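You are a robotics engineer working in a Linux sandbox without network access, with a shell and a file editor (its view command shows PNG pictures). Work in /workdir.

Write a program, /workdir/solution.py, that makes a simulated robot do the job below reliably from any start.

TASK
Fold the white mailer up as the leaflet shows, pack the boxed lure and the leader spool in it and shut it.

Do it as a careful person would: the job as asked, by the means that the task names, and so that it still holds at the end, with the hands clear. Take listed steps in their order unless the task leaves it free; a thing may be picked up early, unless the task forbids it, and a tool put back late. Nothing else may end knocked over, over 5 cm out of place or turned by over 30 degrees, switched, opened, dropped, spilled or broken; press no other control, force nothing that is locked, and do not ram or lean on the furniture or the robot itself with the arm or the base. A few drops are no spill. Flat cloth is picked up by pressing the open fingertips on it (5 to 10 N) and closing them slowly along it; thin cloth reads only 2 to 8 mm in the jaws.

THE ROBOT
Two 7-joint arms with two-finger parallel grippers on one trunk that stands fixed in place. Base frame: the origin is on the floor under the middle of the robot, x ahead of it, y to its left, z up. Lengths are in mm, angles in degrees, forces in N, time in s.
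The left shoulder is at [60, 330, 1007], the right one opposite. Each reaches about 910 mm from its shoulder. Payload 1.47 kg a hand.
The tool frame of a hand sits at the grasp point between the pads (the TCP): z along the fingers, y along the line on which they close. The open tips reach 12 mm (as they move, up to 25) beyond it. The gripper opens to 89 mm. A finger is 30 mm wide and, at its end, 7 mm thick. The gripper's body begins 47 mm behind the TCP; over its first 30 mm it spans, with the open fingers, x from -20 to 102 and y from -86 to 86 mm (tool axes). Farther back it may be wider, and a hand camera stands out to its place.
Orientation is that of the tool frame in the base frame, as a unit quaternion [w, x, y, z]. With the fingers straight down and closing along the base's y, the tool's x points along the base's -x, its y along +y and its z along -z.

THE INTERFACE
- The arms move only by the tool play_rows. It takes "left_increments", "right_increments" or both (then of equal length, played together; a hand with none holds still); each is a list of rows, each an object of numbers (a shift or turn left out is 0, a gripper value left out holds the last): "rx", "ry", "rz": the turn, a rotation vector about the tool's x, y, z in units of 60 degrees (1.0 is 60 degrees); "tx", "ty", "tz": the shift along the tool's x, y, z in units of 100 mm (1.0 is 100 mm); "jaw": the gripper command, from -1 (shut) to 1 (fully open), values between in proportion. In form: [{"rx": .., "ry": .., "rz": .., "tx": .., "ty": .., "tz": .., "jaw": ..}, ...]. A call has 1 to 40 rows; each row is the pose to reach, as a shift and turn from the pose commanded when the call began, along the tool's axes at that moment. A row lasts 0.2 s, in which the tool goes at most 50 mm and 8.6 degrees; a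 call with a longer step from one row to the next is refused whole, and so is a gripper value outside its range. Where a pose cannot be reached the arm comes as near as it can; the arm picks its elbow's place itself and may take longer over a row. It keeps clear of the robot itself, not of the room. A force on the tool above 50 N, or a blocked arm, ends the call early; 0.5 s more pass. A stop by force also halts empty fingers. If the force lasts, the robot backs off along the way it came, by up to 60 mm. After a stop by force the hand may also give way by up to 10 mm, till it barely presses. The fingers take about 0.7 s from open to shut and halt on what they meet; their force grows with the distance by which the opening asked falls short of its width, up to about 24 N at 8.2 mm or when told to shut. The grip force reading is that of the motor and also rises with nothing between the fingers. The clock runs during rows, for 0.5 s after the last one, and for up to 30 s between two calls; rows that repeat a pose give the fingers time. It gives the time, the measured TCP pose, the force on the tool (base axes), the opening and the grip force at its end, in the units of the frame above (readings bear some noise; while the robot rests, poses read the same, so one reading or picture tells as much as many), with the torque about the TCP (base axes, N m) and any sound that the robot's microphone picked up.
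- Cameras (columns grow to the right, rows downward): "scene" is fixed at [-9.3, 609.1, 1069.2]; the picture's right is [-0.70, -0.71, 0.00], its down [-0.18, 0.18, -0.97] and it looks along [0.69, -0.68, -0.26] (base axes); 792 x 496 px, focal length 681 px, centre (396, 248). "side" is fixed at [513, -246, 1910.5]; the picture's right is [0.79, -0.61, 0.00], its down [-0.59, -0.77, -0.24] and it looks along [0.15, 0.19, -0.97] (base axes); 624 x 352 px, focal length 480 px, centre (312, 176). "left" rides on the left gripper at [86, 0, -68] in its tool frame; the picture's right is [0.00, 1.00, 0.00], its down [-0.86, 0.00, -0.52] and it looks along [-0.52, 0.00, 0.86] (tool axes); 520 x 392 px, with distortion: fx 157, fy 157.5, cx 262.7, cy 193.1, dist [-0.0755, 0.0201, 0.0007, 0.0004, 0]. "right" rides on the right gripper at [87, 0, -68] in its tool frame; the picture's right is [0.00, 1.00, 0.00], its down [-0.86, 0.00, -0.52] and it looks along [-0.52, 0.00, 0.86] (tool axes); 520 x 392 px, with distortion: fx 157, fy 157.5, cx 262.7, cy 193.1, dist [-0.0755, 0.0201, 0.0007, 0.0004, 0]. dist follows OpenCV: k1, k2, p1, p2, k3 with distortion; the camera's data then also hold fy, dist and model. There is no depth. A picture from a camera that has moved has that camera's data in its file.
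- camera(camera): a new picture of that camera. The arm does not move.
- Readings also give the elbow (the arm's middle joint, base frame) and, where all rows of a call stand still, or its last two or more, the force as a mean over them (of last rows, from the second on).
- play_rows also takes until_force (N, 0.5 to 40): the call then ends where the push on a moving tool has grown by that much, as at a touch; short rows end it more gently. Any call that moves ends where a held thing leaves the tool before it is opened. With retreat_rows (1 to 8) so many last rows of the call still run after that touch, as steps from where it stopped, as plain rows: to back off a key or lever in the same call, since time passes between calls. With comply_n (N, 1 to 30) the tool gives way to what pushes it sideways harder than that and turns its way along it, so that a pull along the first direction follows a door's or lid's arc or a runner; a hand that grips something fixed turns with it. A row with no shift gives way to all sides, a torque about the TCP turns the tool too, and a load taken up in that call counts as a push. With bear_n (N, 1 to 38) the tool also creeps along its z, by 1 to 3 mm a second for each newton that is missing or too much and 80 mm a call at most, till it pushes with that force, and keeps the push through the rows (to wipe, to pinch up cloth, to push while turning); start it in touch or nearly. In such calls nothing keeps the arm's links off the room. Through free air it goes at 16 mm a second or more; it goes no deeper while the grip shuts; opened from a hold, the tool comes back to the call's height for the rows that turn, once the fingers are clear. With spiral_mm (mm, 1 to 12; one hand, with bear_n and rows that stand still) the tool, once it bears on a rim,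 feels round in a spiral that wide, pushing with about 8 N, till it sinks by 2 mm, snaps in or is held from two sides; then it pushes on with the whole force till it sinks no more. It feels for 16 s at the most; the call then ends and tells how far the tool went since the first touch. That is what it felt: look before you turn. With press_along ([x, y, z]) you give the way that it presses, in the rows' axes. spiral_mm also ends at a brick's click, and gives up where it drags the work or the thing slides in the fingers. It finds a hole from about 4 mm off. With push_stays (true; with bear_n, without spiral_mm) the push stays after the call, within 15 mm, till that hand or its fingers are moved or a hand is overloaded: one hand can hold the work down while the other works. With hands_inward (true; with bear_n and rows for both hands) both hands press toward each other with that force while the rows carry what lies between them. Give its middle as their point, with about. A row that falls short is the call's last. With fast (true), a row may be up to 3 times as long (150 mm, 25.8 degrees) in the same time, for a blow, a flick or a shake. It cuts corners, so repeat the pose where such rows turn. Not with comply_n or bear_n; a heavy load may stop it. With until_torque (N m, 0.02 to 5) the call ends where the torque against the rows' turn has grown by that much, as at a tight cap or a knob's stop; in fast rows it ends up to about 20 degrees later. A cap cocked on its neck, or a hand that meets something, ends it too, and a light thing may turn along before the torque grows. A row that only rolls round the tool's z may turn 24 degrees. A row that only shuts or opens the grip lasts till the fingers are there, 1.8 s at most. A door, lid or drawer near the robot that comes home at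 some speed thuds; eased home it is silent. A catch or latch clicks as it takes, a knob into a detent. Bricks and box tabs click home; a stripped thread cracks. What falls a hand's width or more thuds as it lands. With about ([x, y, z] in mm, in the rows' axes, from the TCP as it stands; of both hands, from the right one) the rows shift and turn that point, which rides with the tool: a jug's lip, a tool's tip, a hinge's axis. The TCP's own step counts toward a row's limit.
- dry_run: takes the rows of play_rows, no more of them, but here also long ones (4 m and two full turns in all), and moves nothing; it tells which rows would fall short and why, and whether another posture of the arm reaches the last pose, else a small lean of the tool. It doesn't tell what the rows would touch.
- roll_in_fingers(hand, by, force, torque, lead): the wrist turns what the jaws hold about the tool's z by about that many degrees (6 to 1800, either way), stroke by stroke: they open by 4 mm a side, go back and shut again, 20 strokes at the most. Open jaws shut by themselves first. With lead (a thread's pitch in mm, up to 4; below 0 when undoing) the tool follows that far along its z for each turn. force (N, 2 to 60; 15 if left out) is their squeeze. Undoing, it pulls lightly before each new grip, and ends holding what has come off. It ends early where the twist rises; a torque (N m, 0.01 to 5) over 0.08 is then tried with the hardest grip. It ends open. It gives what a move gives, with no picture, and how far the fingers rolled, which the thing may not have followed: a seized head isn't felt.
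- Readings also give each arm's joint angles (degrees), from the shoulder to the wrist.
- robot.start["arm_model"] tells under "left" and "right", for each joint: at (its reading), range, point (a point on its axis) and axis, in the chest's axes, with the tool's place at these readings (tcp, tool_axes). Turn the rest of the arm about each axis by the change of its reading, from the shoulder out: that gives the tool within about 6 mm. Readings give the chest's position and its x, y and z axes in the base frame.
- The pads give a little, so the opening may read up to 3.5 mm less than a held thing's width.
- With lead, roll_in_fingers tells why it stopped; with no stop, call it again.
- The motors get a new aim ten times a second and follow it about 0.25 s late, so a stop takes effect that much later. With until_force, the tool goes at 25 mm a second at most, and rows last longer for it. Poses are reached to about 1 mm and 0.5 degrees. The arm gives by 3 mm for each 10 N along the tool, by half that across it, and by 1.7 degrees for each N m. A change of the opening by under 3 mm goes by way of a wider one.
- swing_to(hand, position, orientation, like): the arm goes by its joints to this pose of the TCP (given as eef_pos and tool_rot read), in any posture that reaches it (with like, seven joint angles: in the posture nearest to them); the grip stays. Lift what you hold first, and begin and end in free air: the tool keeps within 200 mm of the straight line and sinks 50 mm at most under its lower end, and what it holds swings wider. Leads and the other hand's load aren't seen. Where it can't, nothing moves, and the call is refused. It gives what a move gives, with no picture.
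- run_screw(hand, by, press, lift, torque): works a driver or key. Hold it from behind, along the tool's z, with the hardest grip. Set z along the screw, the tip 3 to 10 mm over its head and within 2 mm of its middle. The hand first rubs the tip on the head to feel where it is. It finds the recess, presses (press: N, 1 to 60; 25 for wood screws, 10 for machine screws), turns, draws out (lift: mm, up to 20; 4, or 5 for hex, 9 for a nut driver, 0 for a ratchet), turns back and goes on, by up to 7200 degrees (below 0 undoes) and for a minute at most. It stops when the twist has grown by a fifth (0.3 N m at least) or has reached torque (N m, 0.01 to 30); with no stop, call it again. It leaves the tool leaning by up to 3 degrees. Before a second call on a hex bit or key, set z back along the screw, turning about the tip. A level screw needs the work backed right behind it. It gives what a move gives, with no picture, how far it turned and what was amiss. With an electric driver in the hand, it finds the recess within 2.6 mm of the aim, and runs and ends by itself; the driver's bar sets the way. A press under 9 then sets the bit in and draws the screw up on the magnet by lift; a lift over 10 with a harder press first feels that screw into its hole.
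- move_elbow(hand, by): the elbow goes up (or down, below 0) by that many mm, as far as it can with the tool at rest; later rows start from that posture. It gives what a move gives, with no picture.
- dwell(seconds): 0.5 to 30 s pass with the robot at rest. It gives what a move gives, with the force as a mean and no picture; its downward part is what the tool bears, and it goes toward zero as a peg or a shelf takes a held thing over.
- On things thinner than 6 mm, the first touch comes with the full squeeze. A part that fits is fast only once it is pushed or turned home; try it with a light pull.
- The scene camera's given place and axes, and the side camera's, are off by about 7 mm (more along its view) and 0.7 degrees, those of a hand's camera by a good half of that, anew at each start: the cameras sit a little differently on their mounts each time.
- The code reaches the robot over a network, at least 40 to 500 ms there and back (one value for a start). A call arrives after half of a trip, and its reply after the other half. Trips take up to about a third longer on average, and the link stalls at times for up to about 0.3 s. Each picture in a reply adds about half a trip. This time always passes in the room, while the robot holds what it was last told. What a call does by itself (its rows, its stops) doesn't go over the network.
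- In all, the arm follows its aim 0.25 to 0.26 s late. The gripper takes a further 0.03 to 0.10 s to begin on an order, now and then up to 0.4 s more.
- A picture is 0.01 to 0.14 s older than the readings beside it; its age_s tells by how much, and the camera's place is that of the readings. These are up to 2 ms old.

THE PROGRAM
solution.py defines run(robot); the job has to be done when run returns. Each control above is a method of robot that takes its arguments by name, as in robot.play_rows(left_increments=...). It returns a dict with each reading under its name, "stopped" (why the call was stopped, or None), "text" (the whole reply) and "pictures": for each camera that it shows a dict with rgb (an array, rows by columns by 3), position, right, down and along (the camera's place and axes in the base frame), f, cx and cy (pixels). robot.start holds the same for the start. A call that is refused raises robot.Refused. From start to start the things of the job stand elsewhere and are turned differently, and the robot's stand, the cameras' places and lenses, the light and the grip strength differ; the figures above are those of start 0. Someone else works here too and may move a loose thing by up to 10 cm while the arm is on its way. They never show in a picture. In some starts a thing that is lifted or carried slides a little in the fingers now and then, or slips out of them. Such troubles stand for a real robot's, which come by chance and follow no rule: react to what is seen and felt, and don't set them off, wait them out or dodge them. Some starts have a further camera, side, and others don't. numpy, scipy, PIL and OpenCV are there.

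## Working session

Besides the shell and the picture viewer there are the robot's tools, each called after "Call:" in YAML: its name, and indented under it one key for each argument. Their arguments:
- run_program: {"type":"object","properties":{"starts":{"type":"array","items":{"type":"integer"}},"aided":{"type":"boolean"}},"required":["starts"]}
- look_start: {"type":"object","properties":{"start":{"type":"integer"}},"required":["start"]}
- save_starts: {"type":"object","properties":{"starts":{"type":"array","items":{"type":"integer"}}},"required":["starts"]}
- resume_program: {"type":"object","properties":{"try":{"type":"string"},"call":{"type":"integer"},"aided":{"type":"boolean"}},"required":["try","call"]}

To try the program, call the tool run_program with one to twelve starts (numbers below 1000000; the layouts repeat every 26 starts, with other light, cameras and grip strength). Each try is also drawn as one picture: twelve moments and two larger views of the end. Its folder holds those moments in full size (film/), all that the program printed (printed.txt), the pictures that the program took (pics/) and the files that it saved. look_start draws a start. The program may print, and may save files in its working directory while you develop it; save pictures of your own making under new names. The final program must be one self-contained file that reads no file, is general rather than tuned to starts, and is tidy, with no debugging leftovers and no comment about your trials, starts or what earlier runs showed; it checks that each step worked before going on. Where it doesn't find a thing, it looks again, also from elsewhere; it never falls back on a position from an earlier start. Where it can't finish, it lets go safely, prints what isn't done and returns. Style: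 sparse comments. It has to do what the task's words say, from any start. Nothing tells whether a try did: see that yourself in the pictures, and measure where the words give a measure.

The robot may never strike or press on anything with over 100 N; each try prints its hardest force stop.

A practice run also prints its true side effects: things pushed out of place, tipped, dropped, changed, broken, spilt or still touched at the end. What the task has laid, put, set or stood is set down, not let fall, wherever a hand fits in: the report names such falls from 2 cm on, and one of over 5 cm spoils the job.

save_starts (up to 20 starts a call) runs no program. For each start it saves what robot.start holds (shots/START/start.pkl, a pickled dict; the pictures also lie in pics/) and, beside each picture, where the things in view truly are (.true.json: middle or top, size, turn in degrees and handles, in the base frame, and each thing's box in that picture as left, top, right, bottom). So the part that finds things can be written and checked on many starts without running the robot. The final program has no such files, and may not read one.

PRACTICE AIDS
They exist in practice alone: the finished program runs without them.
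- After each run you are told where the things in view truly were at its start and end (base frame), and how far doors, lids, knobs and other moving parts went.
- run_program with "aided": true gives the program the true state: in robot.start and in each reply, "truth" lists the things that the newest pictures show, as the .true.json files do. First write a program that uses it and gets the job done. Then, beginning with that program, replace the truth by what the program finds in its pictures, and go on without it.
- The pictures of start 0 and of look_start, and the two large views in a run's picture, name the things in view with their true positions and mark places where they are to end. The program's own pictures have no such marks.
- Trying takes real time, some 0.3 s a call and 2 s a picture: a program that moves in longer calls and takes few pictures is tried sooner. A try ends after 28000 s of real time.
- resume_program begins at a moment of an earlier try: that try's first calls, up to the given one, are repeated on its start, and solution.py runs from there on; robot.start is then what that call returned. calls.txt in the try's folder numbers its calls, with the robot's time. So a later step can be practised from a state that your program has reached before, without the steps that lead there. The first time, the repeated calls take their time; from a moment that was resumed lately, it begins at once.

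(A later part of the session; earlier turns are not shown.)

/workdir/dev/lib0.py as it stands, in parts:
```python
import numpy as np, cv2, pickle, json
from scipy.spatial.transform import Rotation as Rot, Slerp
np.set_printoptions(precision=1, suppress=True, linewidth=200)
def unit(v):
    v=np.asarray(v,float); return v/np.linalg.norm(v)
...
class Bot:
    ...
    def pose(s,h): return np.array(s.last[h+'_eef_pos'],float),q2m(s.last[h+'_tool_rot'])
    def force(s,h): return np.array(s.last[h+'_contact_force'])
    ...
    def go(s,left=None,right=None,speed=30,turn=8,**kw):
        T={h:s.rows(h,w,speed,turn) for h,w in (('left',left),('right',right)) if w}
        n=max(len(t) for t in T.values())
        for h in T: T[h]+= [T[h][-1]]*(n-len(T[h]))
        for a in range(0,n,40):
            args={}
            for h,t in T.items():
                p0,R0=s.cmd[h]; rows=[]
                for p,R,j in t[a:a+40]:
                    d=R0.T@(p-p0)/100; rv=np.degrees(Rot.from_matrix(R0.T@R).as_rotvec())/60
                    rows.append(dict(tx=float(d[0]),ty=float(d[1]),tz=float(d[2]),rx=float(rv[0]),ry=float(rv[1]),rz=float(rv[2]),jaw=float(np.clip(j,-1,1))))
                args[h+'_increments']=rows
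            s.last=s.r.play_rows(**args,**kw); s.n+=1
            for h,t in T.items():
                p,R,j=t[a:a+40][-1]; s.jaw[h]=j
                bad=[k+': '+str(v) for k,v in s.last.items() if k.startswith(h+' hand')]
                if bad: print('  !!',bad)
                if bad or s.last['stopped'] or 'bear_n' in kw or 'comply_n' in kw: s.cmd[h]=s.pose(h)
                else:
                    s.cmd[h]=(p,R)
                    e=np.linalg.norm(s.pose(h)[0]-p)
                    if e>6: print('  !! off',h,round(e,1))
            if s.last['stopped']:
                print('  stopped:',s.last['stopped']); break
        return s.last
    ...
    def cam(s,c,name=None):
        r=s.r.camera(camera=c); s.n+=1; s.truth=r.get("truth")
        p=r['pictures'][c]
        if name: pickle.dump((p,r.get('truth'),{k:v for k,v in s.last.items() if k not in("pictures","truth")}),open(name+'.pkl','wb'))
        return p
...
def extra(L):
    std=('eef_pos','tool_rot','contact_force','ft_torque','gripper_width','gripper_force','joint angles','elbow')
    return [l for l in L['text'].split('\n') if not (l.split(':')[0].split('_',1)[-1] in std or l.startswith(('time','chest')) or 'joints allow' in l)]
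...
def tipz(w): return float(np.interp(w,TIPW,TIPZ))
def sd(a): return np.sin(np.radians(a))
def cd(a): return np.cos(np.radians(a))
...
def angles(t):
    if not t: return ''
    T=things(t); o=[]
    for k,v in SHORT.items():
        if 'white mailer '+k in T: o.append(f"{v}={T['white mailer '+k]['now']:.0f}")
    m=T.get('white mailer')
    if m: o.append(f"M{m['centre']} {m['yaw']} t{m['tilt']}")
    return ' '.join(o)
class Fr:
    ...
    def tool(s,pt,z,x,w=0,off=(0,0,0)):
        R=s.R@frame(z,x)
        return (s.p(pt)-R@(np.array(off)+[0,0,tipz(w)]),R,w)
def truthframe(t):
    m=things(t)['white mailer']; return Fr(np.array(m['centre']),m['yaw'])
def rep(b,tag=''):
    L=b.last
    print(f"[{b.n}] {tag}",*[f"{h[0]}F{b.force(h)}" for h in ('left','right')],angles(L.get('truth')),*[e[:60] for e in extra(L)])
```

```bash
cd /workdir; cat $(ls -d runs/* | tail -1)/printed.txt | cut -c1-220
```

```text
  stopped: stopped in row 11 (right hand): the force on the tool changed by as much as was asked; the commanded pose now lies on the row's line, as far along as the tool got
[3] hold lF[-0.7 -0.2 -0.9] rF[-3.1 -5.1 13. ] F=0 B=0 lid=0 lfe=-0 low=0 lwt=-0 rfe=0 rbe=0 row=0 rwt=-0 riw=-0 rwing=0 M[574.0, 51.0, 741.0] -94.0 t0 left_mean force: [-0.02, 0.12, 0.19] right_mean force: [-2.19, -3.98
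[4]  lF[-0.7 -0.2 -0.9] rF[-3.1 -5.1 13. ] F=0 B=0 lid=0 lfe=-0 low=0 lwt=-0 rfe=0 rbe=0 row=0 rwt=-0 riw=-0 rwing=0 M[574.0, 51.0, 741.0] -94.0 t0 left_mean force: [-0.02, 0.12, 0.19] right_mean force: [-2.19, -3.98, 9.
[5] down lF[-0.1  0.2  0.3] rF[-3.  -5.3 14.5] F=0 B=0 lid=-0 lfe=-0 low=0 lwt=-0 rfe=0 rbe=0 row=0 rwt=-0 riw=-0 rwing=0 M[574.0, 52.0, 741.0] -94.0 t0 right_still pressing with: 15
[5]  t=10.9 | l [434.9 102.1 765.7] F[-0.1  0.2  0.3] w0.0 | r [594.8 -22.  765.1] F[-3.  -5.3 14.5] w0.0 
  stopped: stopped in row 12 (left hand): the force on the tool changed by as much as was asked; the commanded pose now lies on the row's line, as far along as the tool got
[6] edge lF[-0.7  0.5  0. ] rF[-0.7 -3.4 14.6] F=0 B=0 lid=-0 lfe=-0 low=0 lwt=-0 rfe=0 rbe=0 row=0 rwt=-0 riw=-0 rwing=0 M[575.0, 53.0, 741.0] -95.0 t0 right_still pressing with: 15 stopped in row 12 (left hand): the fo
[6]  t=14.0 | l [443.9 101.5 766.3] F[-0.7  0.5  0. ] w0.0 | r [595.4 -21.5 764.9] F[-0.7 -3.4 14.6] w0.0 
edge v -116.51992618359421
[7] th0 lF[-1.9  1.   0.1] rF[-1.1 -3.  14.1] F=0 B=0 lid=-0 lfe=-0 low=-0 lwt=-0 rfe=0 rbe=0 row=0 rwt=-0 riw=-0 rwing=0 M[575.0, 53.0, 741.0] -95.0 t0 left_mean force: [-0.68, 0.17, 0.15] right_mean force: [-1.25, -3.8
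[8] th4 lF[ 0.6 -0.9 -0.2] rF[-0.2 -2.1 12.2] F=0 B=0 lid=-0 lfe=-0 low=-0 lwt=-0 rfe=0 rbe=0 row=0 rwt=-0 riw=-0 rwing=0 M[575.0, 53.0, 741.0] -95.0 t0 left_mean force: [0.0, -0.25, 0.08] right_mean force: [-0.79, -3.8,
[9] th8 lF[-1.   1.2  0.7] rF[-2.9 -4.8 15.4] F=0 B=0 lid=-0 lfe=-0 low=-0 lwt=-0 rfe=0 rbe=0 row=0 rwt=-0 riw=-0 rwing=0 M[575.0, 53.0, 741.0] -95.0 t0 left_mean force: [0.21, -0.11, 0.16] right_mean force: [-1.65, -4.6
[10] th12 lF[0.5 0.3 0.3] rF[-2.8 -5.7 16. ] F=0 B=0 lid=-0 lfe=-0 low=-0 lwt=-0 rfe=0 rbe=0 row=0 rwt=-0 riw=-0 rwing=0 M[575.0, 53.0, 741.0] -95.0 t0 left_mean force: [-0.19, -0.15, 0.18] right_mean force: [-1.16, -4.5
[11] th20 lF[ 0.7  0.2 -0.3] rF[-1.2 -4.1 13.8] F=0 B=0 lid=-0 lfe=-0 low=-0 lwt=-0 rfe=0 rbe=0 row=0 rwt=-0 riw=-0 rwing=0 M[575.0, 53.0, 741.0] -95.0 t0 left_mean force: [-0.16, -0.07, -0.19] right_mean force: [-0.58, 
[12] th30 lF[ 0.1  0.  -0.3] rF[-0.3 -4.3 14.9] F=0 B=0 lid=-0 lfe=-0 low=-0 lwt=-0 rfe=0 rbe=0 row=0 rwt=-0 riw=-0 rwing=0 M[575.0, 53.0, 741.0] -95.0 t0 left_mean force: [-0.26, 0.07, 0.3] right_mean force: [-0.89, -4.
[13] th45 lF[ 0.2 -0.3  0. ] rF[-1.2 -4.4 14.3] F=0 B=0 lid=-0 lfe=-0 low=-0 lwt=-0 rfe=0 rbe=0 row=0 rwt=-0 riw=-0 rwing=0 M[575.0, 53.0, 741.0] -95.0 t0 left_mean force: [0.13, -0.01, 0.13] right_mean force: [-0.75, -3
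[14] th60 lF[ 1.  -0.8  0.1] rF[-0.3 -4.3 15.1] F=0 B=0 lid=-0 lfe=-0 low=-0 lwt=-0 rfe=0 rbe=0 row=0 rwt=-0 riw=-0 rwing=0 M[575.0, 53.0, 741.0] -95.0 t0 left_mean force: [0.14, 0.1, -0.05] right_mean force: [-0.82, -3.
[15] th75 lF[-0.4 -0.3  0.7] rF[-1.6 -3.8 14.5] F=0 B=0 lid=-0 lfe=-0 low=-0 lwt=-0 rfe=0 rbe=0 row=0 rwt=-0 riw=-0 rwing=0 M[575.0, 53.0, 741.0] -95.0 t0 left_mean force: [0.12, -0.05, 0.0] right_mean force: [-0.81, -3.
[16] th90 lF[-0.9  0.5  0.1] rF[-1.  -3.2 14.1] F=0 B=0 lid=-0 lfe=-0 low=-0 lwt=-0 rfe=0 rbe=0 row=0 rwt=-0 riw=-0 rwing=0 M[575.0, 53.0, 741.0] -95.0 t0 left_mean force: [0.07, 0.07, -0.02] right_mean force: [-0.96, -3
[18] rel lF[ 0.4 -0.6  0.3] rF[-0.5 -4.3 15.2] F=0 B=0 lid=-0 lfe=-0 lbe=0 low=-0 rfe=0 rbe=0 row=0 rwt=-0 riw=-0 rwing=0 M[575.0, 53.0, 741.0] -95.0 t0 right_still pressing with: 15
[19] wait lF[-0.3 -0.3 -0.7] rF[-0.7 -3.9 15.1] F=0 B=0 lid=-0 lfe=-0 lbe=0 low=-0 rfe=0 rbe=0 row=0 rwt=-0 riw=-0 rwing=0 M[575.0, 53.0, 741.0] -95.0 t0 left_mean force: [0.02, -0.09, -0.1] right_mean force: [-0.75, -4.
[20] th110 lF[-0.8 -0.6 -0.5] rF[ 0.1 -3.5 14.5] F=0 B=0 lid=-0 lfe=-0 low=-0 lwt=-0 rfe=0 rbe=0 row=0 rwt=-0 riw=-0 rwing=0 M[575.0, 53.0, 741.0] -95.0 t0 left_mean force: [0.24, 0.15, 0.0] right_mean force: [-0.31, -4.
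[21] rel lF[-0.3  0.8  0.4] rF[-0.4 -4.  14.3] F=0 B=0 lid=-0 lfe=-0 lbe=0 low=-0 rfe=0 rbe=0 row=0 rwt=-0 riw=-0 rwing=0 M[575.0, 53.0, 741.0] -95.0 t0 right_still pressing with: 15
[22] wait lF[ 0.9  0.1 -0.3] rF[ 0.  -2.7 14.5] F=0 B=0 lid=-0 lfe=-0 lbe=0 low=-0 rfe=0 rbe=0 row=0 rwt=-0 riw=-0 rwing=0 M[575.0, 53.0, 741.0] -95.0 t0 left_mean force: [0.12, -0.06, -0.09] right_mean force: [-0.33, -3
[23] th130 lF[-0.5  0.  -1.1] rF[-0.3 -3.5 14.6] F=0 B=0 lid=-0 lfe=-0 low=-0 lwt=-0 rfe=0 rbe=0 row=0 rwt=-0 riw=-0 rwing=0 M[575.0, 53.0, 741.0] -95.0 t0 left_mean force: [-0.03, -0.08, 0.12] right_mean force: [-0.22, 
[24] rel lF[-0.6  0.9  0.6] rF[-2.3 -4.7 15.6] F=0 B=0 lid=-0 lfe=-0 lbe=0 low=-0 rfe=0 rbe=0 row=0 rwt=-0 riw=-0 rwing=0 M[575.0, 53.0, 741.0] -95.0 t0 right_still pressing with: 15
[25] wait lF[-1.1  0.3  0. ] rF[-0.7 -4.3 14.4] F=0 B=0 lid=-0 lfe=-0 lbe=0 low=-0 rfe=0 rbe=0 row=0 rwt=-0 riw=-0 rwing=0 M[576.0, 54.0, 741.0] -95.0 t0 left_mean force: [-0.09, 0.03, -0.08] right_mean force: [-0.63, -4
```

```bash
cd /workdir/dev; python3 - <<'E'
s=open('lib0.py').read()
s=s.replace("import numpy as np, cv2, pickle, json","import numpy as np, cv2, pickle, json\n_log=open('log.txt','w',buffering=1)\ndef print(*a): _log.write(' '.join(str(x) for x in a)+'\\n')")
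s=s.replace("print('  stopped:',s.last['stopped'])","print('  stopped:',s.last['stopped'][:70])")
s=s.replace("""                if bad or s.last['stopped'] or 'bear_n' in kw or 'comply_n' in kw: s.cmd[h]=s.pose(h)
""","""                if s.last['stopped'] and "row's line" in s.last['stopped']:
                    pm,Rm=s.pose(h); pts=[s.cmd[h]]+[x[:2] for x in t[a:a+40]]
                    k=min(int(s.last['stopped'].split('row ')[1].split()[0]),len(pts)-1); best=None
                    for i in range(max(0,k-4),k):
                        d=pts[i+1][0]-pts[i][0]; f=np.clip((pm-pts[i][0])@d/max(d@d,1e-9),0,1); q=pts[i][0]+f*d
                        if best is None or np.linalg.norm(q-pm)<best[0]: best=(np.linalg.norm(q-pm),q,pts[i+1][1] if f>.5 else pts[i][1])
                    s.cmd[h]=best[1:]
                elif bad or s.last['stopped'] or 'bear_n' in kw or 'comply_n' in kw: s.cmd[h]=s.pose(h)
""")
i=s.index('def rep(')
s=s[:i]+'''def rep(b,tag='',F=None,only=None):
    L=b.last; o=[]
    for h in ('left','right'):
        f=np.array(L.get(h+'_mean force',b.force(h)),float)
        if F is not None:
            p,R=b.pose(h); o.append(f"{h[0]}{F.R.T@(p+R[:,2]*tipz(L[h+'_gripper_width'])-F.o)}"); f=F.R.T@f
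        o.append(f"F{f}")
    a=angles(L.get('truth'))
    a=' '.join(x for x in a.split(' ') if not x.endswith(('=0','=-0')))
    print(f"[{b.n}] {tag}",*o,a,*[e[:60] for e in extra(L) if 'mean force' not in e and 'still press' not in e and 'stopped' not in e])
'''
open('lib0.py','w').write(s)
E
cat > e3.py <<'E'
def run(robot):
    b=Bot(robot); F=truthframe(robot.start['truth'])
    H=lambda z:F.tool([30,25,z],[0,-sd(0),-cd(0)],[0,1,0],89,(0,0,0))
    H=lambda z:F.tool([60,0,z],[-sd(25),0,-cd(25)],[1,0,0],89,(15,0,0))
    def Lp(v,z,t=0): return F.tool([-45,v,z],[0,sd(t),-cd(t)],[0,-1,0],0,(-15,0,0))
    b.go(right=[H(120),H(15)],left=[Lp(-130,120,0),Lp(-130,15,0)])
    b.go(right=[H(-3),(None,),(None,)],speed=4); rep(b,'hold',F)
    b.cam('left')
    b.go(left=[Lp(-126,0,0),(None,),(None,)],speed=5); rep(b,'down',F)
    for v in (-121,-119.5,-118,-117):
        b.go(left=[Lp(v,0),(None,),(None,)],speed=2); rep(b,f'v{v}',F)
    for th in (2,4,8,12,20,30,45,60,75,90):
        r=58
        b.go(left=[Lp(-59-r*cd(th),(r-th*.15)*sd(th),0),(None,),(None,)],speed=2); rep(b,f'th{th}',F)
    b.cam('scene')
    for th in (90,110,130):
        if th>90:
            b.go(left=[Lp(-59-1.5*sd(t)-45*cd(t),1.4-1.5*cd(t)+45*sd(t),0) for t in range(90,th+1,5)]+[(None,),(None,)],speed=5); rep(b,f'th{th}',F)
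        b.go(left=[Lp(-61,45,0),Lp(-130,35,0)],speed=10); rep(b,'rel',F)
        b.go(left=[(None,)]*20); rep(b,'wait',F)
    b.cam('scene')
E
cat lib0.py e3.py > ../solution.py
cat > ../lg <<'E'
#!/bin/bash
cd /workdir; d=$(ls -dt runs/* | head -1); echo $d; cut -c1-${W:-230} $d/log.txt | tail -${1:-60}; tail -12 $d/printed.txt
E
chmod +x ../lg
```

```text
(no output)
```

Call:
run_program:
  starts: [23]
  aided: true

```text
start 23: the program crashed; ended at 4 s after 3 calls; force stops 0; side effects: none; picture: runs/006_start23/film.png
truly, at the start (base frame, mm): white mailer middle [572.0, 48.0, 741.0], turned -94.0 degrees; boxed lure middle [781.0, 262.0, 749.0], turned 99.0 degrees; white mailer inside top [576.0, 47.0, 743.0], turned -94.0 degrees; leader spool middle [652.0, -338.0, 748.0], turned 86.0 degrees; white mailer right inner wall middle [557.0, -143.0, 741.0], turned to 0.0 degrees (shut 90.0, open 0.0); white mailer right wall top middle [559.0, -110.0, 741.0], turned to 0.0 degrees (shut 90.0, open 0.0); white mailer right outer wall middle [562.0, -76.0, 741.0], turned to -0.0 degrees (shut 90.0, open 0.0); white mailer right back ear middle [651.0, -75.0, 741.0], turned to 0.0 degrees (shut 90.0, open 0.0); white mailer right front ear middle [475.0, -61.0, 741.0], turned to -0.0 degrees (shut 90.0, open 0.0); white mailer right lid wing middle [741.0, -70.0, 741.0], turned to 0.0 degrees (shut 90.0, open 0.0); white mailer back wall middle [661.0, 41.0, 741.0], turned to -0.0 degrees (shut 90.0, open 0.0); white mailer front wall middle [483.0, 55.0, 741.0], turned to 0.0 degrees (shut 90.0, open 0.0); white mailer lid middle [749.0, 34.0, 741.0], turned to -0.0 degrees (shut 90.0, open 0.0)
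truly, at the end (base frame, mm): white mailer middle [572.0, 48.0, 741.0], turned -94.0 degrees; boxed lure middle [781.0, 262.0, 749.0], turned 99.0 degrees; white mailer inside top [576.0, 47.0, 743.0], turned -94.0 degrees; leader spool middle [652.0, -338.0, 748.0], turned 86.0 degrees; white mailer right outer wall middle [562.0, -76.0, 741.0], turned to -0.0 degrees (shut 90.0, open 0.0); white mailer right wall top middle [559.0, -110.0, 741.0], turned to 0.0 degrees (shut 90.0, open 0.0); white mailer right inner wall middle [557.0, -143.0, 741.0], turned to 0.0 degrees (shut 90.0, open 0.0); white mailer right back ear middle [651.0, -75.0, 741.0], turned to 0.0 degrees (shut 90.0, open 0.0); white mailer right front ear middle [475.0, -61.0, 741.0], turned to -0.0 degrees (shut 90.0, open 0.0); white mailer back wall middle [661.0, 41.0, 741.0], turned to -0.0 degrees (shut 90.0, open 0.0); white mailer front wall middle [483.0, 55.0, 741.0], turned to 0.0 degrees (shut 90.0, open 0.0); white mailer right lid wing middle [741.0, -70.0, 741.0], turned to 0.0 degrees (shut 90.0, open 0.0); white mailer lid middle [749.0, 34.0, 741.0], turned to -0.0 degrees (shut 90.0, open 0.0); white mailer left front ear middle [493.0, 170.0, 741.0], turned to -0.0 degrees (shut 90.0, open 0.0); white mailer left inner wall middle [586.0, 238.0, 741.0], turned to 0.0 degrees (shut 90.0, open 0.0); white mailer left outer wall middle [581.0, 171.0, 741.0], turned to -0.0 degrees (shut 90.0, open 0.0)
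truly, parts that move: white mailer right inner wall turns from 90 (shut) to 0 (open) degrees: 0 at the start, 0 to 0 on the way, 0 at the end; white mailer right wall top turns from 90 (shut) to 0 (open) degrees: 0 at the start, 0 to 0 on the way, 0 at the end; white mailer right outer wall turns from 90 (shut) to 0 (open) degrees: -0 at the start, -0 to -0 on the way, -0 at the end; white mailer right back ear turns from 90 (shut) to 0 (open) degrees: 0 at the start, 0 to 0 on the way, 0 at the end; white mailer right front ear turns from 90 (shut) to 0 (open) degrees: -0 at the start, -0 to -0 on the way, -0 at the end; white mailer right lid wing turns from 90 (shut) to 0 (open) degrees: 0 at the start, 0 to 0 on the way, 0 at the end; white mailer back wall turns from 90 (shut) to 0 (open) degrees: -0 at the start, -0 to -0 on the way, -0 at the end; white mailer front wall turns from 90 (shut) to 0 (open) degrees: 0 at the start, 0 to 0 on the way, 0 at the end
Traceback (most recent call last):
  File "solution.py", line 120, in run
    b.go(right=[H(-3),(None,),(None,)],speed=4); rep(b,'hold',F)
    ~~~~^^^^^^^^^^^^^^^^^^^^^^^^^^^^^^^^^^^^^^^
  File "solution.py", line 45, in go
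    s.last=s.r.play_rows(**args,**kw); s.n+=1
           ~~~~~~~~~~~~~^^^^^^^^^^^^^
Refused: row 1 steps farther than a row can; nothing moved
```

```bash
/workdir/lg
```

```text
runs/006_start23
  !! off left 275.9
  !! ['right hand out of reach, approached as far as the arm can: row 10 (row 10: joint 7 at its end (1 is at the shoulder); short by 24.0 mm and 8.0 degrees)']
  !! ['right hand out of reach, approached as far as the arm can: row 2 (row 2: joint 7 at its end (1 is at the shoulder); short by 5.0 mm and 1.0 degrees)']
  File "solution.py", line 120, in run
    b.go(right=[H(-3),(None,),(None,)],speed=4); rep(b,'hold',F)
    ~~~~^^^^^^^^^^^^^^^^^^^^^^^^^^^^^^^^^^^^^^^
  File "solution.py", line 45, in go
    s.last=s.r.play_rows(**args,**kw); s.n+=1
           ~~~~~~~~~~~~~^^^^^^^^^^^^^
           ~~~~~~~~~~~~^^
Refused: row 1 steps farther than a row can; nothing moved
```

```bash
cd /workdir/dev; sed -i 's/H=lambda z:F.tool(\[60,0,z\],\[-sd(25),0,-cd(25)\],\[1,0,0\],89,(15,0,0))/H=lambda z:F.tool([60,0,z],[-sd(25),0,-cd(25)],[-1,0,0],89,(-15,0,0))/' e3.py; sed -i 's/b.go(right=\[H(120),H(15)\],left=\[Lp(-130,120,0),Lp(-130,15,0)\])/b.go(right=[H(120),H(15)]); b.go(left=[Lp(-130,120,0),Lp(-130,15,0)])/' e3.py; cat lib0.py e3.py > ../solution.py
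```

```text
(no output)
```

Call:
run_program:
  starts: [23]
  aided: true

```text
start 23: the program ran to its end; ended at 69 s after 29 calls; force stops 0; side effects: mailer is still touched; picture: runs/007_start23/film.png
truly, at the start (base frame, mm): white mailer middle [572.0, 48.0, 741.0], turned -94.0 degrees; boxed lure middle [781.0, 262.0, 749.0], turned 99.0 degrees; white mailer inside top [576.0, 47.0, 743.0], turned -94.0 degrees; leader spool middle [652.0, -338.0, 748.0], turned 86.0 degrees; white mailer right inner wall middle [557.0, -143.0, 741.0], turned to 0.0 degrees (shut 90.0, open 0.0); white mailer right wall top middle [559.0, -110.0, 741.0], turned to 0.0 degrees (shut 90.0, open 0.0); white mailer right outer wall middle [562.0, -76.0, 741.0], turned to -0.0 degrees (shut 90.0, open 0.0); white mailer right back ear middle [651.0, -75.0, 741.0], turned to 0.0 degrees (shut 90.0, open 0.0); white mailer right front ear middle [475.0, -61.0, 741.0], turned to -0.0 degrees (shut 90.0, open 0.0); white mailer right lid wing middle [741.0, -70.0, 741.0], turned to 0.0 degrees (shut 90.0, open 0.0); white mailer back wall middle [661.0, 41.0, 741.0], turned to -0.0 degrees (shut 90.0, open 0.0); white mailer front wall middle [483.0, 55.0, 741.0], turned to 0.0 degrees (shut 90.0, open 0.0); white mailer lid middle [749.0, 34.0, 741.0], turned to -0.0 degrees (shut 90.0, open 0.0)
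truly, at the end (base frame, mm): white mailer middle [574.0, 48.0, 741.0], turned -95.0 degrees; boxed lure middle [781.0, 262.0, 749.0], turned 99.0 degrees; white mailer inside top [578.0, 48.0, 743.0], turned -95.0 degrees; leader spool middle [652.0, -338.0, 748.0], turned 86.0 degrees; white mailer right outer wall middle [563.0, -75.0, 741.0], turned to 0.0 degrees (shut 90.0, open 0.0); white mailer front wall middle [485.0, 56.0, 742.0], turned to 1.1 degrees (shut 90.0, open 0.0); white mailer back wall middle [663.0, 40.0, 741.0], turned to 0.0 degrees (shut 90.0, open 0.0); white mailer right wall top middle [560.0, -109.0, 742.0], turned to -0.0 degrees (shut 90.0, open 0.0); white mailer left front ear middle [496.0, 171.0, 742.0], turned to -0.0 degrees (shut 90.0, open 0.0); white mailer right back ear middle [652.0, -75.0, 742.0], turned to 0.0 degrees (shut 90.0, open 0.0); white mailer right front ear middle [476.0, -60.0, 742.0], turned to 0.0 degrees (shut 90.0, open 0.0); white mailer right inner wall middle [558.0, -142.0, 742.0], turned to -0.0 degrees (shut 90.0, open 0.0); white mailer left outer wall middle [585.0, 172.0, 742.0], turned to 0.0 degrees (shut 90.0, open 0.0); white mailer lid middle [751.0, 33.0, 742.0], turned to -0.0 degrees (shut 90.0, open 0.0); white mailer right lid wing middle [743.0, -71.0, 742.0], turned to 0.0 degrees (shut 90.0, open 0.0); white mailer left back ear middle [672.0, 156.0, 742.0], turned to -0.0 degrees (shut 90.0, open 0.0)
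truly, parts that move: white mailer right inner wall turns from 90 (shut) to 0 (open) degrees: 0 at the start, 0 to 0 on the way, -0 at the end; white mailer right wall top turns from 90 (shut) to 0 (open) degrees: 0 at the start, 0 to 0 on the way, -0 at the end; white mailer right outer wall turns from 90 (shut) to 0 (open) degrees: -0 at the start, -0 to -0 on the way, 0 at the end; white mailer right back ear turns from 90 (shut) to 0 (open) degrees: 0 at the start, 0 to 0 on the way, 0 at the end; white mailer right front ear turns from 90 (shut) to 0 (open) degrees: -0 at the start, -0 to -0 on the way, 0 at the end; white mailer right lid wing turns from 90 (shut) to 0 (open) degrees: 0 at the start, 0 to 0 on the way, 0 at the end; white mailer back wall turns from 90 (shut) to 0 (open) degrees: -0 at the start, -0 to -0 on the way, 0 at the end; white mailer front wall turns from 90 (shut) to 0 (open) degrees: 0 at the start, 0 to 2.6 on the way, 1.1 at the end
```

```bash
/workdir/lg
```

```text
runs/007_start23
[3] hold l[ -45.1 -145.2   14.4] F[0.2 0.1 0.3] r[46.5  1.   8.7] F[ 2.4 -1.7  8.4] M[572.0, 48.0, 741.0] -94.0 t0
[5] down l[ -45.3 -141.     0.3] F[ 0.   0.2 -0.1] r[46.5  1.   8.7] F[ 2.1 -2.   8.9] M[572.0, 48.0, 741.0] -94.0 t0
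[6] v-121 l[ -45.2 -136.1   -0.2] F[-0.2 -0.9  1.9] r[46.5  1.   8.7] F[ 2.2 -1.9  8.6] M[572.0, 48.0, 741.0] -94.0 t0
[7] v-119.5 l[ -45.1 -134.3   -0.1] F[ 0.4 -0.9  0.1] r[46.3  1.1  8.8] F[ 1.8 -1.7  8.1] M[572.0, 48.0, 741.0] -94.0 t0
[8] v-118 l[ -45.1 -133.9   -0.1] F[-0.5 -2.3  0.5] r[46.3  1.4  8.8] F[ 1.5 -0.8  7.9] M[573.0, 48.0, 741.0] -95.0 t0
[9] v-117 l[ -45.4 -132.8   -0.2] F[-0.8 -2.7  0.7] r[46.1  1.6  8.8] F[ 1.1 -0.5  8.1] M[573.0, 48.0, 741.0] -95.0 t0
[10] th2 l[ -45.5 -132.3    1.7] F[-1.  -2.6 -0.3] r[46.   1.8  8.8] F[0.8 0.1 7.6] F=1 M[574.0, 48.0, 741.0] -95.0 t0
[11] th4 l[ -45.1 -132.     4.3] F[ 0.1 -1.8 -0.8] r[45.9  1.9  8.8] F[0.8 0.1 7.5] F=3 M[574.0, 48.0, 741.0] -95.0 t0
[12] th8 l[ -45.1 -131.6    7.6] F[-0.1  0.1  0.1] r[45.9  1.9  8.7] F[0.8 0.1 7.4] F=1 M[574.0, 48.0, 741.0] -95.0 t0
[13] th12 l[ -44.8 -130.4   11.2] F[ 0.2 -0.3  0.2] r[45.9  1.8  8.7] F[ 0.5 -0.   7.6] F=1 M[574.0, 48.0, 741.0] -95.0 t0
[14] th20 l[ -44.8 -128.1   18.7] F[-0.1  0.1 -0. ] r[45.9  1.8  8.7] F[ 0.6 -0.1  7.6] F=1 M[574.0, 48.0, 741.0] -95.0 t0
[15] th30 l[ -45.2 -124.2   27.1] F[0.  0.1 0. ] r[45.9  1.8  8.7] F[ 0.3 -0.2  7.4] F=1 M[574.0, 48.0, 741.0] -95.0 t0
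[16] th45 l[ -44.5 -114.9   35.8] F[-0.1  0.   0. ] r[45.8  1.8  8.7] F[ 0.4 -0.2  7.4] F=1 M[574.0, 48.0, 741.0] -95.0 t0
[17] th60 l[ -44.5 -102.6   42.1] F[-0.2 -0.2 -0.4] r[45.8  1.8  8.7] F[0.6 0.  7.6] F=1 M[574.0, 48.0, 741.0] -95.0 t0
[18] th75 l[-44.7 -88.7  45.3] F[ 0.4  0.7 -0.2] r[45.8  1.7  8.7] F[0.4 0.2 7.6] F=1 M[574.0, 48.0, 741.0] -95.0 t0
[19] th90 l[-45.  -74.   44.1] F[ 0.  -0.2  0.1] r[45.8  1.7  8.7] F[0.8 0.  7.2] F=1 M[574.0, 48.0, 741.0] -95.0 t0
[21] rel l[ -44.9 -145.    34.6] F[-0.3  0.8 -0.2] r[45.8  1.7  8.7] F[-0.2  0.5  7.7] F=1 M[574.0, 48.0, 741.0] -95.0 t0
[22] wait l[ -45.1 -144.9   34.6] F[-0.1  0.1  0.1] r[45.8  1.7  8.7] F[0.6 0.1 7.7] F=1 M[574.0, 48.0, 741.0] -95.0 t0
[23] th110 l[-45.2 -60.1  44.4] F[0.1 0.3 0. ] r[45.7  1.6  8.7] F[ 0.6 -0.4  7.5] F=1 M[574.0, 48.0, 741.0] -95.0 t0
[24] rel l[ -44.9 -145.2   35.1] F[-0.5 -0.   0.2] r[45.7  1.6  8.7] F[-0.4 -0.1  8. ] F=1 M[574.0, 48.0, 741.0] -95.0 t0
[25] wait l[ -44.7 -144.9   35.1] F[-0.  -0.1  0. ] r[45.7  1.6  8.7] F[ 0.4 -0.1  7.4] F=1 M[574.0, 48.0, 741.0] -95.0 t0
[26] th130 l[-45.  -46.5  36.9] F[0.2 0.  0.1] r[45.7  1.6  8.7] F[ 0.3 -0.   7.4] F=1 M[574.0, 48.0, 741.0] -95.0 t0
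[27] rel l[ -44.9 -144.5   34.2] F[-0.1 -0.2  0.3] r[45.7  1.6  8.7] F[ 0.6 -0.4  7.7] F=1 M[574.0, 48.0, 741.0] -95.0 t0
[28] wait l[ -44.7 -144.3   34.3] F[ 0.  -0.1 -0.1] r[45.7  1.6  8.7] F[ 0.5 -0.1  7.5] F=1 M[574.0, 48.0, 741.0] -95.0 t0
```

```bash
cd /workdir/dev; cat > e3.py <<'E'
def run(robot):
    b=Bot(robot); F=truthframe(robot.start['truth'])
    H=lambda z:F.tool([10,35,z],[-sd(5),-sd(20),-1],[0,1,0],89,(15,0,0))
    H=lambda z:F.tool([20,35,z],[0,-sd(10),-cd(10)],[0,-1,0],89,(-15,0,0))
    def Lp(v,z,t=0): return F.tool([-25,v,z],[0,sd(t),-cd(t)],[0,-1,0],0,(-15,0,0))
    H=lambda z:F.tool([40,10,z],[-sd(30),0,-cd(30)],[-1,0,0],60,(-15,0,0))
    def Lp(v,z,t=0): return F.tool([30,v,z],[0,sd(t),-cd(t)],[0,-1,0],0,(-15,0,0))
    b.go(right=[H(120),H(15)]); b.go(left=[Lp(-130,120,0),Lp(-130,15,0)])
    b.go(right=[H(-7),(None,),(None,)],speed=4); rep(b,'hold',F)
    b.cam('left')
    b.go(left=[Lp(-126,0,0),(None,),(None,)],speed=5); rep(b,'down',F)
    for v in (-119.5,-118,-116.5):
        b.go(left=[Lp(v,0),(None,),(None,)],speed=2); rep(b,f'v{v}',F)
    for th in (2,4,6,8,12,16,20,30,45,60,75,90):
        r=57
        b.go(left=[Lp(-59-r*cd(th),(r-th*.15)*sd(th),0),(None,),(None,),(None,)],speed=2); rep(b,f'th{th}',F)
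    b.cam('scene')
    for th in (90,110,130):
        if th>90:
            b.go(left=[Lp(-59-1.5*sd(t)-45*cd(t),1.4-1.5*cd(t)+45*sd(t),0) for t in range(90,th+1,5)]+[(None,),(None,)],speed=5); rep(b,f'th{th}',F)
        b.go(left=[Lp(-61,45,0),Lp(-130,35,0)],speed=10); rep(b,'rel',F)
        b.go(left=[(None,)]*20); rep(b,'wait',F)
    b.cam('scene')
E
cat lib0.py e3.py > ../solution.py
```

```text
(no output)
```

Call:
run_program:
  starts: [23]
  aided: true

```text
start 23: the program ran to its end; ended at 73 s after 30 calls; force stops 0; side effects: mailer is still touched; picture: runs/008_start23/film.png
truly, at the start (base frame, mm): white mailer middle [572.0, 48.0, 741.0], turned -94.0 degrees; boxed lure middle [781.0, 262.0, 749.0], turned 99.0 degrees; white mailer inside top [576.0, 47.0, 743.0], turned -94.0 degrees; leader spool middle [652.0, -338.0, 748.0], turned 86.0 degrees; white mailer right inner wall middle [557.0, -143.0, 741.0], turned to 0.0 degrees (shut 90.0, open 0.0); white mailer right wall top middle [559.0, -110.0, 741.0], turned to 0.0 degrees (shut 90.0, open 0.0); white mailer right outer wall middle [562.0, -76.0, 741.0], turned to -0.0 degrees (shut 90.0, open 0.0); white mailer right back ear middle [651.0, -75.0, 741.0], turned to 0.0 degrees (shut 90.0, open 0.0); white mailer right front ear middle [475.0, -61.0, 741.0], turned to -0.0 degrees (shut 90.0, open 0.0); white mailer right lid wing middle [741.0, -70.0, 741.0], turned to 0.0 degrees (shut 90.0, open 0.0); white mailer back wall middle [661.0, 41.0, 741.0], turned to -0.0 degrees (shut 90.0, open 0.0); white mailer front wall middle [483.0, 55.0, 741.0], turned to 0.0 degrees (shut 90.0, open 0.0); white mailer lid middle [749.0, 34.0, 741.0],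 turned to -0.0 degrees (shut 90.0, open 0.0)
truly, at the end (base frame, mm): white mailer middle [575.0, 48.0, 741.0], turned -94.0 degrees; boxed lure middle [781.0, 262.0, 749.0], turned 99.0 degrees; white mailer inside top [579.0, 48.0, 743.0], turned -94.0 degrees; leader spool middle [652.0, -338.0, 748.0], turned 86.0 degrees; white mailer front wall middle [486.0, 55.0, 742.0], turned to 0.5 degrees (shut 90.0, open 0.0); white mailer right outer wall middle [566.0, -75.0, 742.0], turned to 0.0 degrees (shut 90.0, open 0.0); white mailer back wall middle [665.0, 42.0, 741.0], turned to 0.0 degrees (shut 90.0, open 0.0); white mailer right back ear middle [654.0, -74.0, 742.0], turned to 0.0 degrees (shut 90.0, open 0.0); white mailer right front ear middle [478.0, -61.0, 742.0], turned to 0.0 degrees (shut 90.0, open 0.0); white mailer right wall top middle [563.0, -109.0, 742.0], turned to -0.0 degrees (shut 90.0, open 0.0); white mailer right inner wall middle [561.0, -142.0, 742.0], turned to -0.0 degrees (shut 90.0, open 0.0); white mailer left outer wall middle [584.0, 172.0, 742.0], turned to 0.0 degrees (shut 90.0, open 0.0); white mailer left front ear middle [496.0, 171.0, 742.0], turned to -0.0 degrees (shut 90.0, open 0.0); white mailer lid middle [752.0, 35.0, 742.0], turned to -0.0 degrees (shut 90.0, open 0.0); white mailer left back ear middle [672.0, 158.0, 742.0], turned to 0.0 degrees (shut 90.0, open 0.0); white mailer right lid wing middle [745.0, -69.0, 741.0], turned to 0.0 degrees (shut 90.0, open 0.0)
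truly, parts that move: white mailer right inner wall turns from 90 (shut) to 0 (open) degrees: 0 at the start, 0 to 0 on the way, -0 at the end; white mailer right wall top turns from 90 (shut) to 0 (open) degrees: 0 at the start, 0 to 0 on the way, -0 at the end; white mailer right outer wall turns from 90 (shut) to 0 (open) degrees: -0 at the start, -0 to -0 on the way, 0 at the end; white mailer right back ear turns from 90 (shut) to 0 (open) degrees: 0 at the start, 0 to 0 on the way, 0 at the end; white mailer right front ear turns from 90 (shut) to 0 (open) degrees: -0 at the start, -0 to -0 on the way, 0 at the end; white mailer right lid wing turns from 90 (shut) to 0 (open) degrees: 0 at the start, 0 to 0 on the way, 0 at the end; white mailer back wall turns from 90 (shut) to 0 (open) degrees: -0 at the start, -0 to -0 on the way, 0 at the end; white mailer front wall turns from 90 (shut) to 0 (open) degrees: 0 at the start, 0 to 4.3 on the way, 0.5 at the end
```

```bash
/workdir/lg
```

```text
runs/008_start23
  !! off right 9.5
[3] hold l[  30.2 -145.2   15.4] F[ 0.1 -0.2 -0.3] r[26.6 11.3 10.2] F[ 3.6 -3.6 14.4] M[572.0, 48.0, 741.0] -94.0 t0
[5] down l[  30.5 -141.     0.6] F[-0.1  0.1 -0.2] r[26.6 11.4 10.2] F[ 3.5 -3.3 14.1] M[572.0, 48.0, 741.0] -94.0 t0
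[6] v-119.5 l[  29.8 -135.3   -0.1] F[-0.5 -2.2  1. ] r[26.6 11.4 10.2] F[ 3.  -3.1 14.2] M[572.0, 48.0, 741.0] -94.0 t0
[7] v-118 l[  29.8 -134.4   -0.3] F[-0.2 -3.1  1. ] r[26.5 11.8 10.1] F[ 2.8 -2.3 13.5] M[573.0, 48.0, 741.0] -94.0 t0
[8] v-116.5 l[  30.  -133.1   -0.1] F[-1.5 -4.7  1.2] r[26.3 12.3 10.1] F[ 2.2 -1.4 13.3] M[574.0, 48.0, 741.0] -94.0 t0
[9] th2 l[  29.6 -133.     0.7] F[-0.5 -3.4  0.2] r[26.2 12.6 10.2] F[ 2.  -1.6 13.3] F=1 M[574.0, 48.0, 741.0] -94.0 t0
[10] th4 l[  29.6 -132.4    2.8] F[-0.2 -2.8 -0.8] r[26.1 12.9 10.2] F[ 1.7 -1.1 12.7] F=2 M[575.0, 48.0, 741.0] -94.0 t0
[11] th6 l[  29.8 -132.3    4.7] F[-0.2 -2.4 -1.2] r[26.1 12.9 10.2] F[ 1.8 -1.  13. ] F=4 M[575.0, 48.0, 741.0] -94.0 t0
[12] th8 l[  29.6 -131.7    6.3] F[ 0.  -3.8 -1.3] r[26.1 13.  10.2] F[ 1.4 -0.9 12.8] F=4 M[575.0, 48.0, 741.0] -94.0 t0
[13] th12 l[  29.9 -129.4   11.3] F[-0.  -0.   0.1] r[26.1 13.  10.1] F[ 1.4 -1.  12.7] M[575.0, 48.0, 741.0] -94.0 t0
[14] th16 l[  30.1 -128.7   14.8] F[-0.1  0.1  0.1] r[26.1 13.  10.1] F[ 1.6 -1.3 12.7] M[575.0, 48.0, 741.0] -94.0 t0
[15] th20 l[  30.6 -127.6   18.5] F[-0.1 -0.1  0. ] r[26.  13.  10.1] F[ 1.5 -1.2 12.7] M[575.0, 48.0, 741.0] -94.0 t0
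[16] th30 l[  30.4 -122.8   26.7] F[ 0.2 -0.3  0.1] r[26.  13.  10.1] F[ 1.7 -1.1 12.9] M[575.0, 48.0, 741.0] -94.0 t0
[17] th45 l[  30.1 -113.8   35.8] F[ 0.2  0.1 -0. ] r[26.  13.  10.1] F[ 1.3 -1.2 13.1] M[575.0, 48.0, 741.0] -94.0 t0
[18] th60 l[  30.1 -102.7   41. ] F[-0.1  0.3  0.1] r[26.  13.  10.1] F[ 1.5 -1.4 12.9] M[575.0, 48.0, 741.0] -94.0 t0
[19] th75 l[ 30.2 -88.1  44.2] F[ 0.3  0.1 -0.2] r[26.  12.9 10.1] F[ 1.6 -1.3 12.9] M[575.0, 48.0, 741.0] -94.0 t0
[20] th90 l[ 30.1 -74.1  43.8] F[-0.3  0.   0.1] r[26.  12.9 10.1] F[ 1.5 -0.8 12.6] M[575.0, 48.0, 741.0] -94.0 t0
[22] rel l[  29.7 -145.1   35.1] F[-0.4 -0.9 -0.2] r[26.  12.9 10.1] F[ 1.8 -1.3 12.5] M[575.0, 48.0, 741.0] -94.0 t0
[23] wait l[  29.9 -144.9   35.1] F[0.1 0.  0. ] r[25.9 12.9 10.1] F[ 1.4 -1.1 12.6] M[575.0, 48.0, 741.0] -94.0 t0
[24] th110 l[ 30.6 -59.5  44.2] F[ 0.2 -0.   0.3] r[25.9 12.9 10.1] F[ 1.  -1.1 12.7] M[575.0, 48.0, 741.0] -94.0 t0
[25] rel l[  29.9 -144.4   35.5] F[ 0.8 -0.3  0.5] r[25.8 12.9 10. ] F[ 1.2 -0.8 12.4] M[575.0, 48.0, 741.0] -94.0 t0
[26] wait l[  30.2 -144.5   35.6] F[-0.  -0.   0.1] r[25.8 12.9 10.1] F[ 1.2 -0.9 12.6] M[575.0, 48.0, 741.0] -94.0 t0
[27] th130 l[ 32.9 -47.5  41.7] F[ -0.2 -11.3   9.9] r[25.5 15.1  9.7] F[-0.6  6.5  9.9] M[575.0, 48.0, 741.0] -94.0 t0
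[28] rel l[  29.9 -144.7   35.1] F[-0.1 -0.1  1.1] r[25.9 13.1 10.1] F[ 1.9 -0.2 13.3] M[575.0, 48.0, 741.0] -94.0 t0
[29] wait l[  30.1 -144.5   35.1] F[ 0.1  0.1 -0. ] r[25.9 13.1 10.1] F[ 1.5 -0.8 13. ] M[575.0, 48.0, 741.0] -94.0 t0
```

```bash
cd /workdir/dev; cat > e3.py <<'E'
def run(robot):
    b=Bot(robot); F=truthframe(robot.start['truth'])
    H=lambda z:F.tool([45,25,z],[-sd(30),0,-cd(30)],[-1,0,0],40,(-15,0,0))
    W=50
    # outer finger's pad corner
    def Lp(v,z,t=12): 
        return F.tool([30,v,z],[0,sd(t),-cd(t)],[-1,0,0],W,(0,-W/2,0))
    print(F.R.T@Lp(0,0)[1])
    b.go(right=[H(120),H(15)]); b.go(left=[Lp(-130,120),Lp(-130,15)])
    b.go(right=[H(0)],speed=4)
    b.go(right=[(None,)]*8,bear_n=25,push_stays=True,press_along=list(b.cmd['right'][1].T@[0,0,-1.])); rep(b,'hold',F)
    b.cam('left')
    b.go(left=[Lp(-126,1.2),(None,),(None,)],speed=5); rep(b,'down',F)
    for v in (-119.5,-118,-116.5):
        b.go(left=[Lp(v,1.2),(None,),(None,)],speed=2); rep(b,f'v{v}',F)
    for th in (2,4,6,8,12,16,20,30,45,60,75,90):
        r=57
        b.go(left=[Lp(-59-r*cd(th),1.2+(r-th*.15)*sd(th),12+min(th,20)),(None,),(None,),(None,)],speed=2); rep(b,f'th{th}',F)
    b.cam('scene')
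    for th in (90,110,130):
        if th>90:
            b.go(left=[Lp(-59-1.5*sd(t)-45*cd(t),1.4-1.5*cd(t)+45*sd(t),32) for t in range(90,th+1,5)]+[(None,),(None,)],speed=5); rep(b,f'th{th}',F)
        b.go(left=[Lp(-61,45,32),Lp(-110,35,32)],speed=10); rep(b,'rel',F)
        b.go(left=[(None,)]*20); rep(b,'wait',F)
    b.cam('scene')
E
cat lib0.py e3.py > ../solution.py
```

```text
(no output)
```

Call:
run_program:
  starts: [23]
  aided: true

```text
start 23: the program ran to its end; ended at 73 s after 31 calls; force stops 0; side effects: mailer is still touched; picture: runs/009_start23/film.png
truly, at the start (base frame, mm): white mailer middle [572.0, 48.0, 741.0], turned -94.0 degrees; boxed lure middle [781.0, 262.0, 749.0], turned 99.0 degrees; white mailer inside top [576.0, 47.0, 743.0], turned -94.0 degrees; leader spool middle [652.0, -338.0, 748.0], turned 86.0 degrees; white mailer right inner wall middle [557.0, -143.0, 741.0], turned to 0.0 degrees (shut 90.0, open 0.0); white mailer right wall top middle [559.0, -110.0, 741.0], turned to 0.0 degrees (shut 90.0, open 0.0); white mailer right outer wall middle [562.0, -76.0, 741.0], turned to -0.0 degrees (shut 90.0, open 0.0); white mailer right back ear middle [651.0, -75.0, 741.0], turned to 0.0 degrees (shut 90.0, open 0.0); white mailer right front ear middle [475.0, -61.0, 741.0], turned to -0.0 degrees (shut 90.0, open 0.0); white mailer right lid wing middle [741.0, -70.0, 741.0], turned to 0.0 degrees (shut 90.0, open 0.0); white mailer back wall middle [661.0, 41.0, 741.0], turned to -0.0 degrees (shut 90.0, open 0.0); white mailer front wall middle [483.0, 55.0, 741.0], turned to 0.0 degrees (shut 90.0, open 0.0); white mailer lid middle [749.0, 34.0, 741.0], turned to -0.0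 degrees (shut 90.0, open 0.0)
truly, at the end (base frame, mm): white mailer middle [573.0, 49.0, 741.0], turned -94.0 degrees; boxed lure middle [781.0, 262.0, 749.0], turned 99.0 degrees; white mailer inside top [577.0, 49.0, 743.0], turned -94.0 degrees; leader spool middle [652.0, -338.0, 748.0], turned 86.0 degrees; white mailer front wall middle [484.0, 56.0, 742.0], turned to 0.0 degrees (shut 90.0, open 0.0); white mailer back wall middle [663.0, 42.0, 741.0], turned to 0.0 degrees (shut 90.0, open 0.0); white mailer right outer wall middle [564.0, -75.0, 742.0], turned to 0.0 degrees (shut 90.0, open 0.0); white mailer right back ear middle [652.0, -73.0, 742.0], turned to 0.0 degrees (shut 90.0, open 0.0); white mailer right front ear middle [476.0, -60.0, 742.0], turned to 0.0 degrees (shut 90.0, open 0.0); white mailer right wall top middle [561.0, -108.0, 742.0], turned to -0.0 degrees (shut 90.0, open 0.0); white mailer right inner wall middle [559.0, -142.0, 742.0], turned to -0.0 degrees (shut 90.0, open 0.0); white mailer lid middle [750.0, 36.0, 742.0], turned to -0.0 degrees (shut 90.0, open 0.0); white mailer left front ear middle [494.0, 171.0, 742.0], turned to -0.0 degrees (shut 90.0, open 0.0); white mailer right lid wing middle [743.0, -69.0, 742.0], turned to 0.0 degrees (shut 90.0, open 0.0); white mailer left outer wall middle [582.0, 173.0, 741.0], turned to 0.0 degrees (shut 90.0, open 0.0); white mailer left back ear middle [670.0, 158.0, 742.0], turned to 0.0 degrees (shut 90.0, open 0.0)
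truly, parts that move: white mailer right inner wall turns from 90 (shut) to 0 (open) degrees: 0 at the start, 0 to 0 on the way, -0 at the end; white mailer right wall top turns from 90 (shut) to 0 (open) degrees: 0 at the start, 0 to 0 on the way, -0 at the end; white mailer right outer wall turns from 90 (shut) to 0 (open) degrees: -0 at the start, -0 to -0 on the way, 0 at the end; white mailer right back ear turns from 90 (shut) to 0 (open) degrees: 0 at the start, 0 to 0 on the way, 0 at the end; white mailer right front ear turns from 90 (shut) to 0 (open) degrees: -0 at the start, -0 to -0 on the way, 0 at the end; white mailer right lid wing turns from 90 (shut) to 0 (open) degrees: 0 at the start, 0 to 0 on the way, 0 at the end; white mailer back wall turns from 90 (shut) to 0 (open) degrees: -0 at the start, -0 to -0 on the way, 0 at the end; white mailer front wall turns from 90 (shut) to 0 (open) degrees: 0 at the start, 0 to 0 on the way, 0 at the end
```

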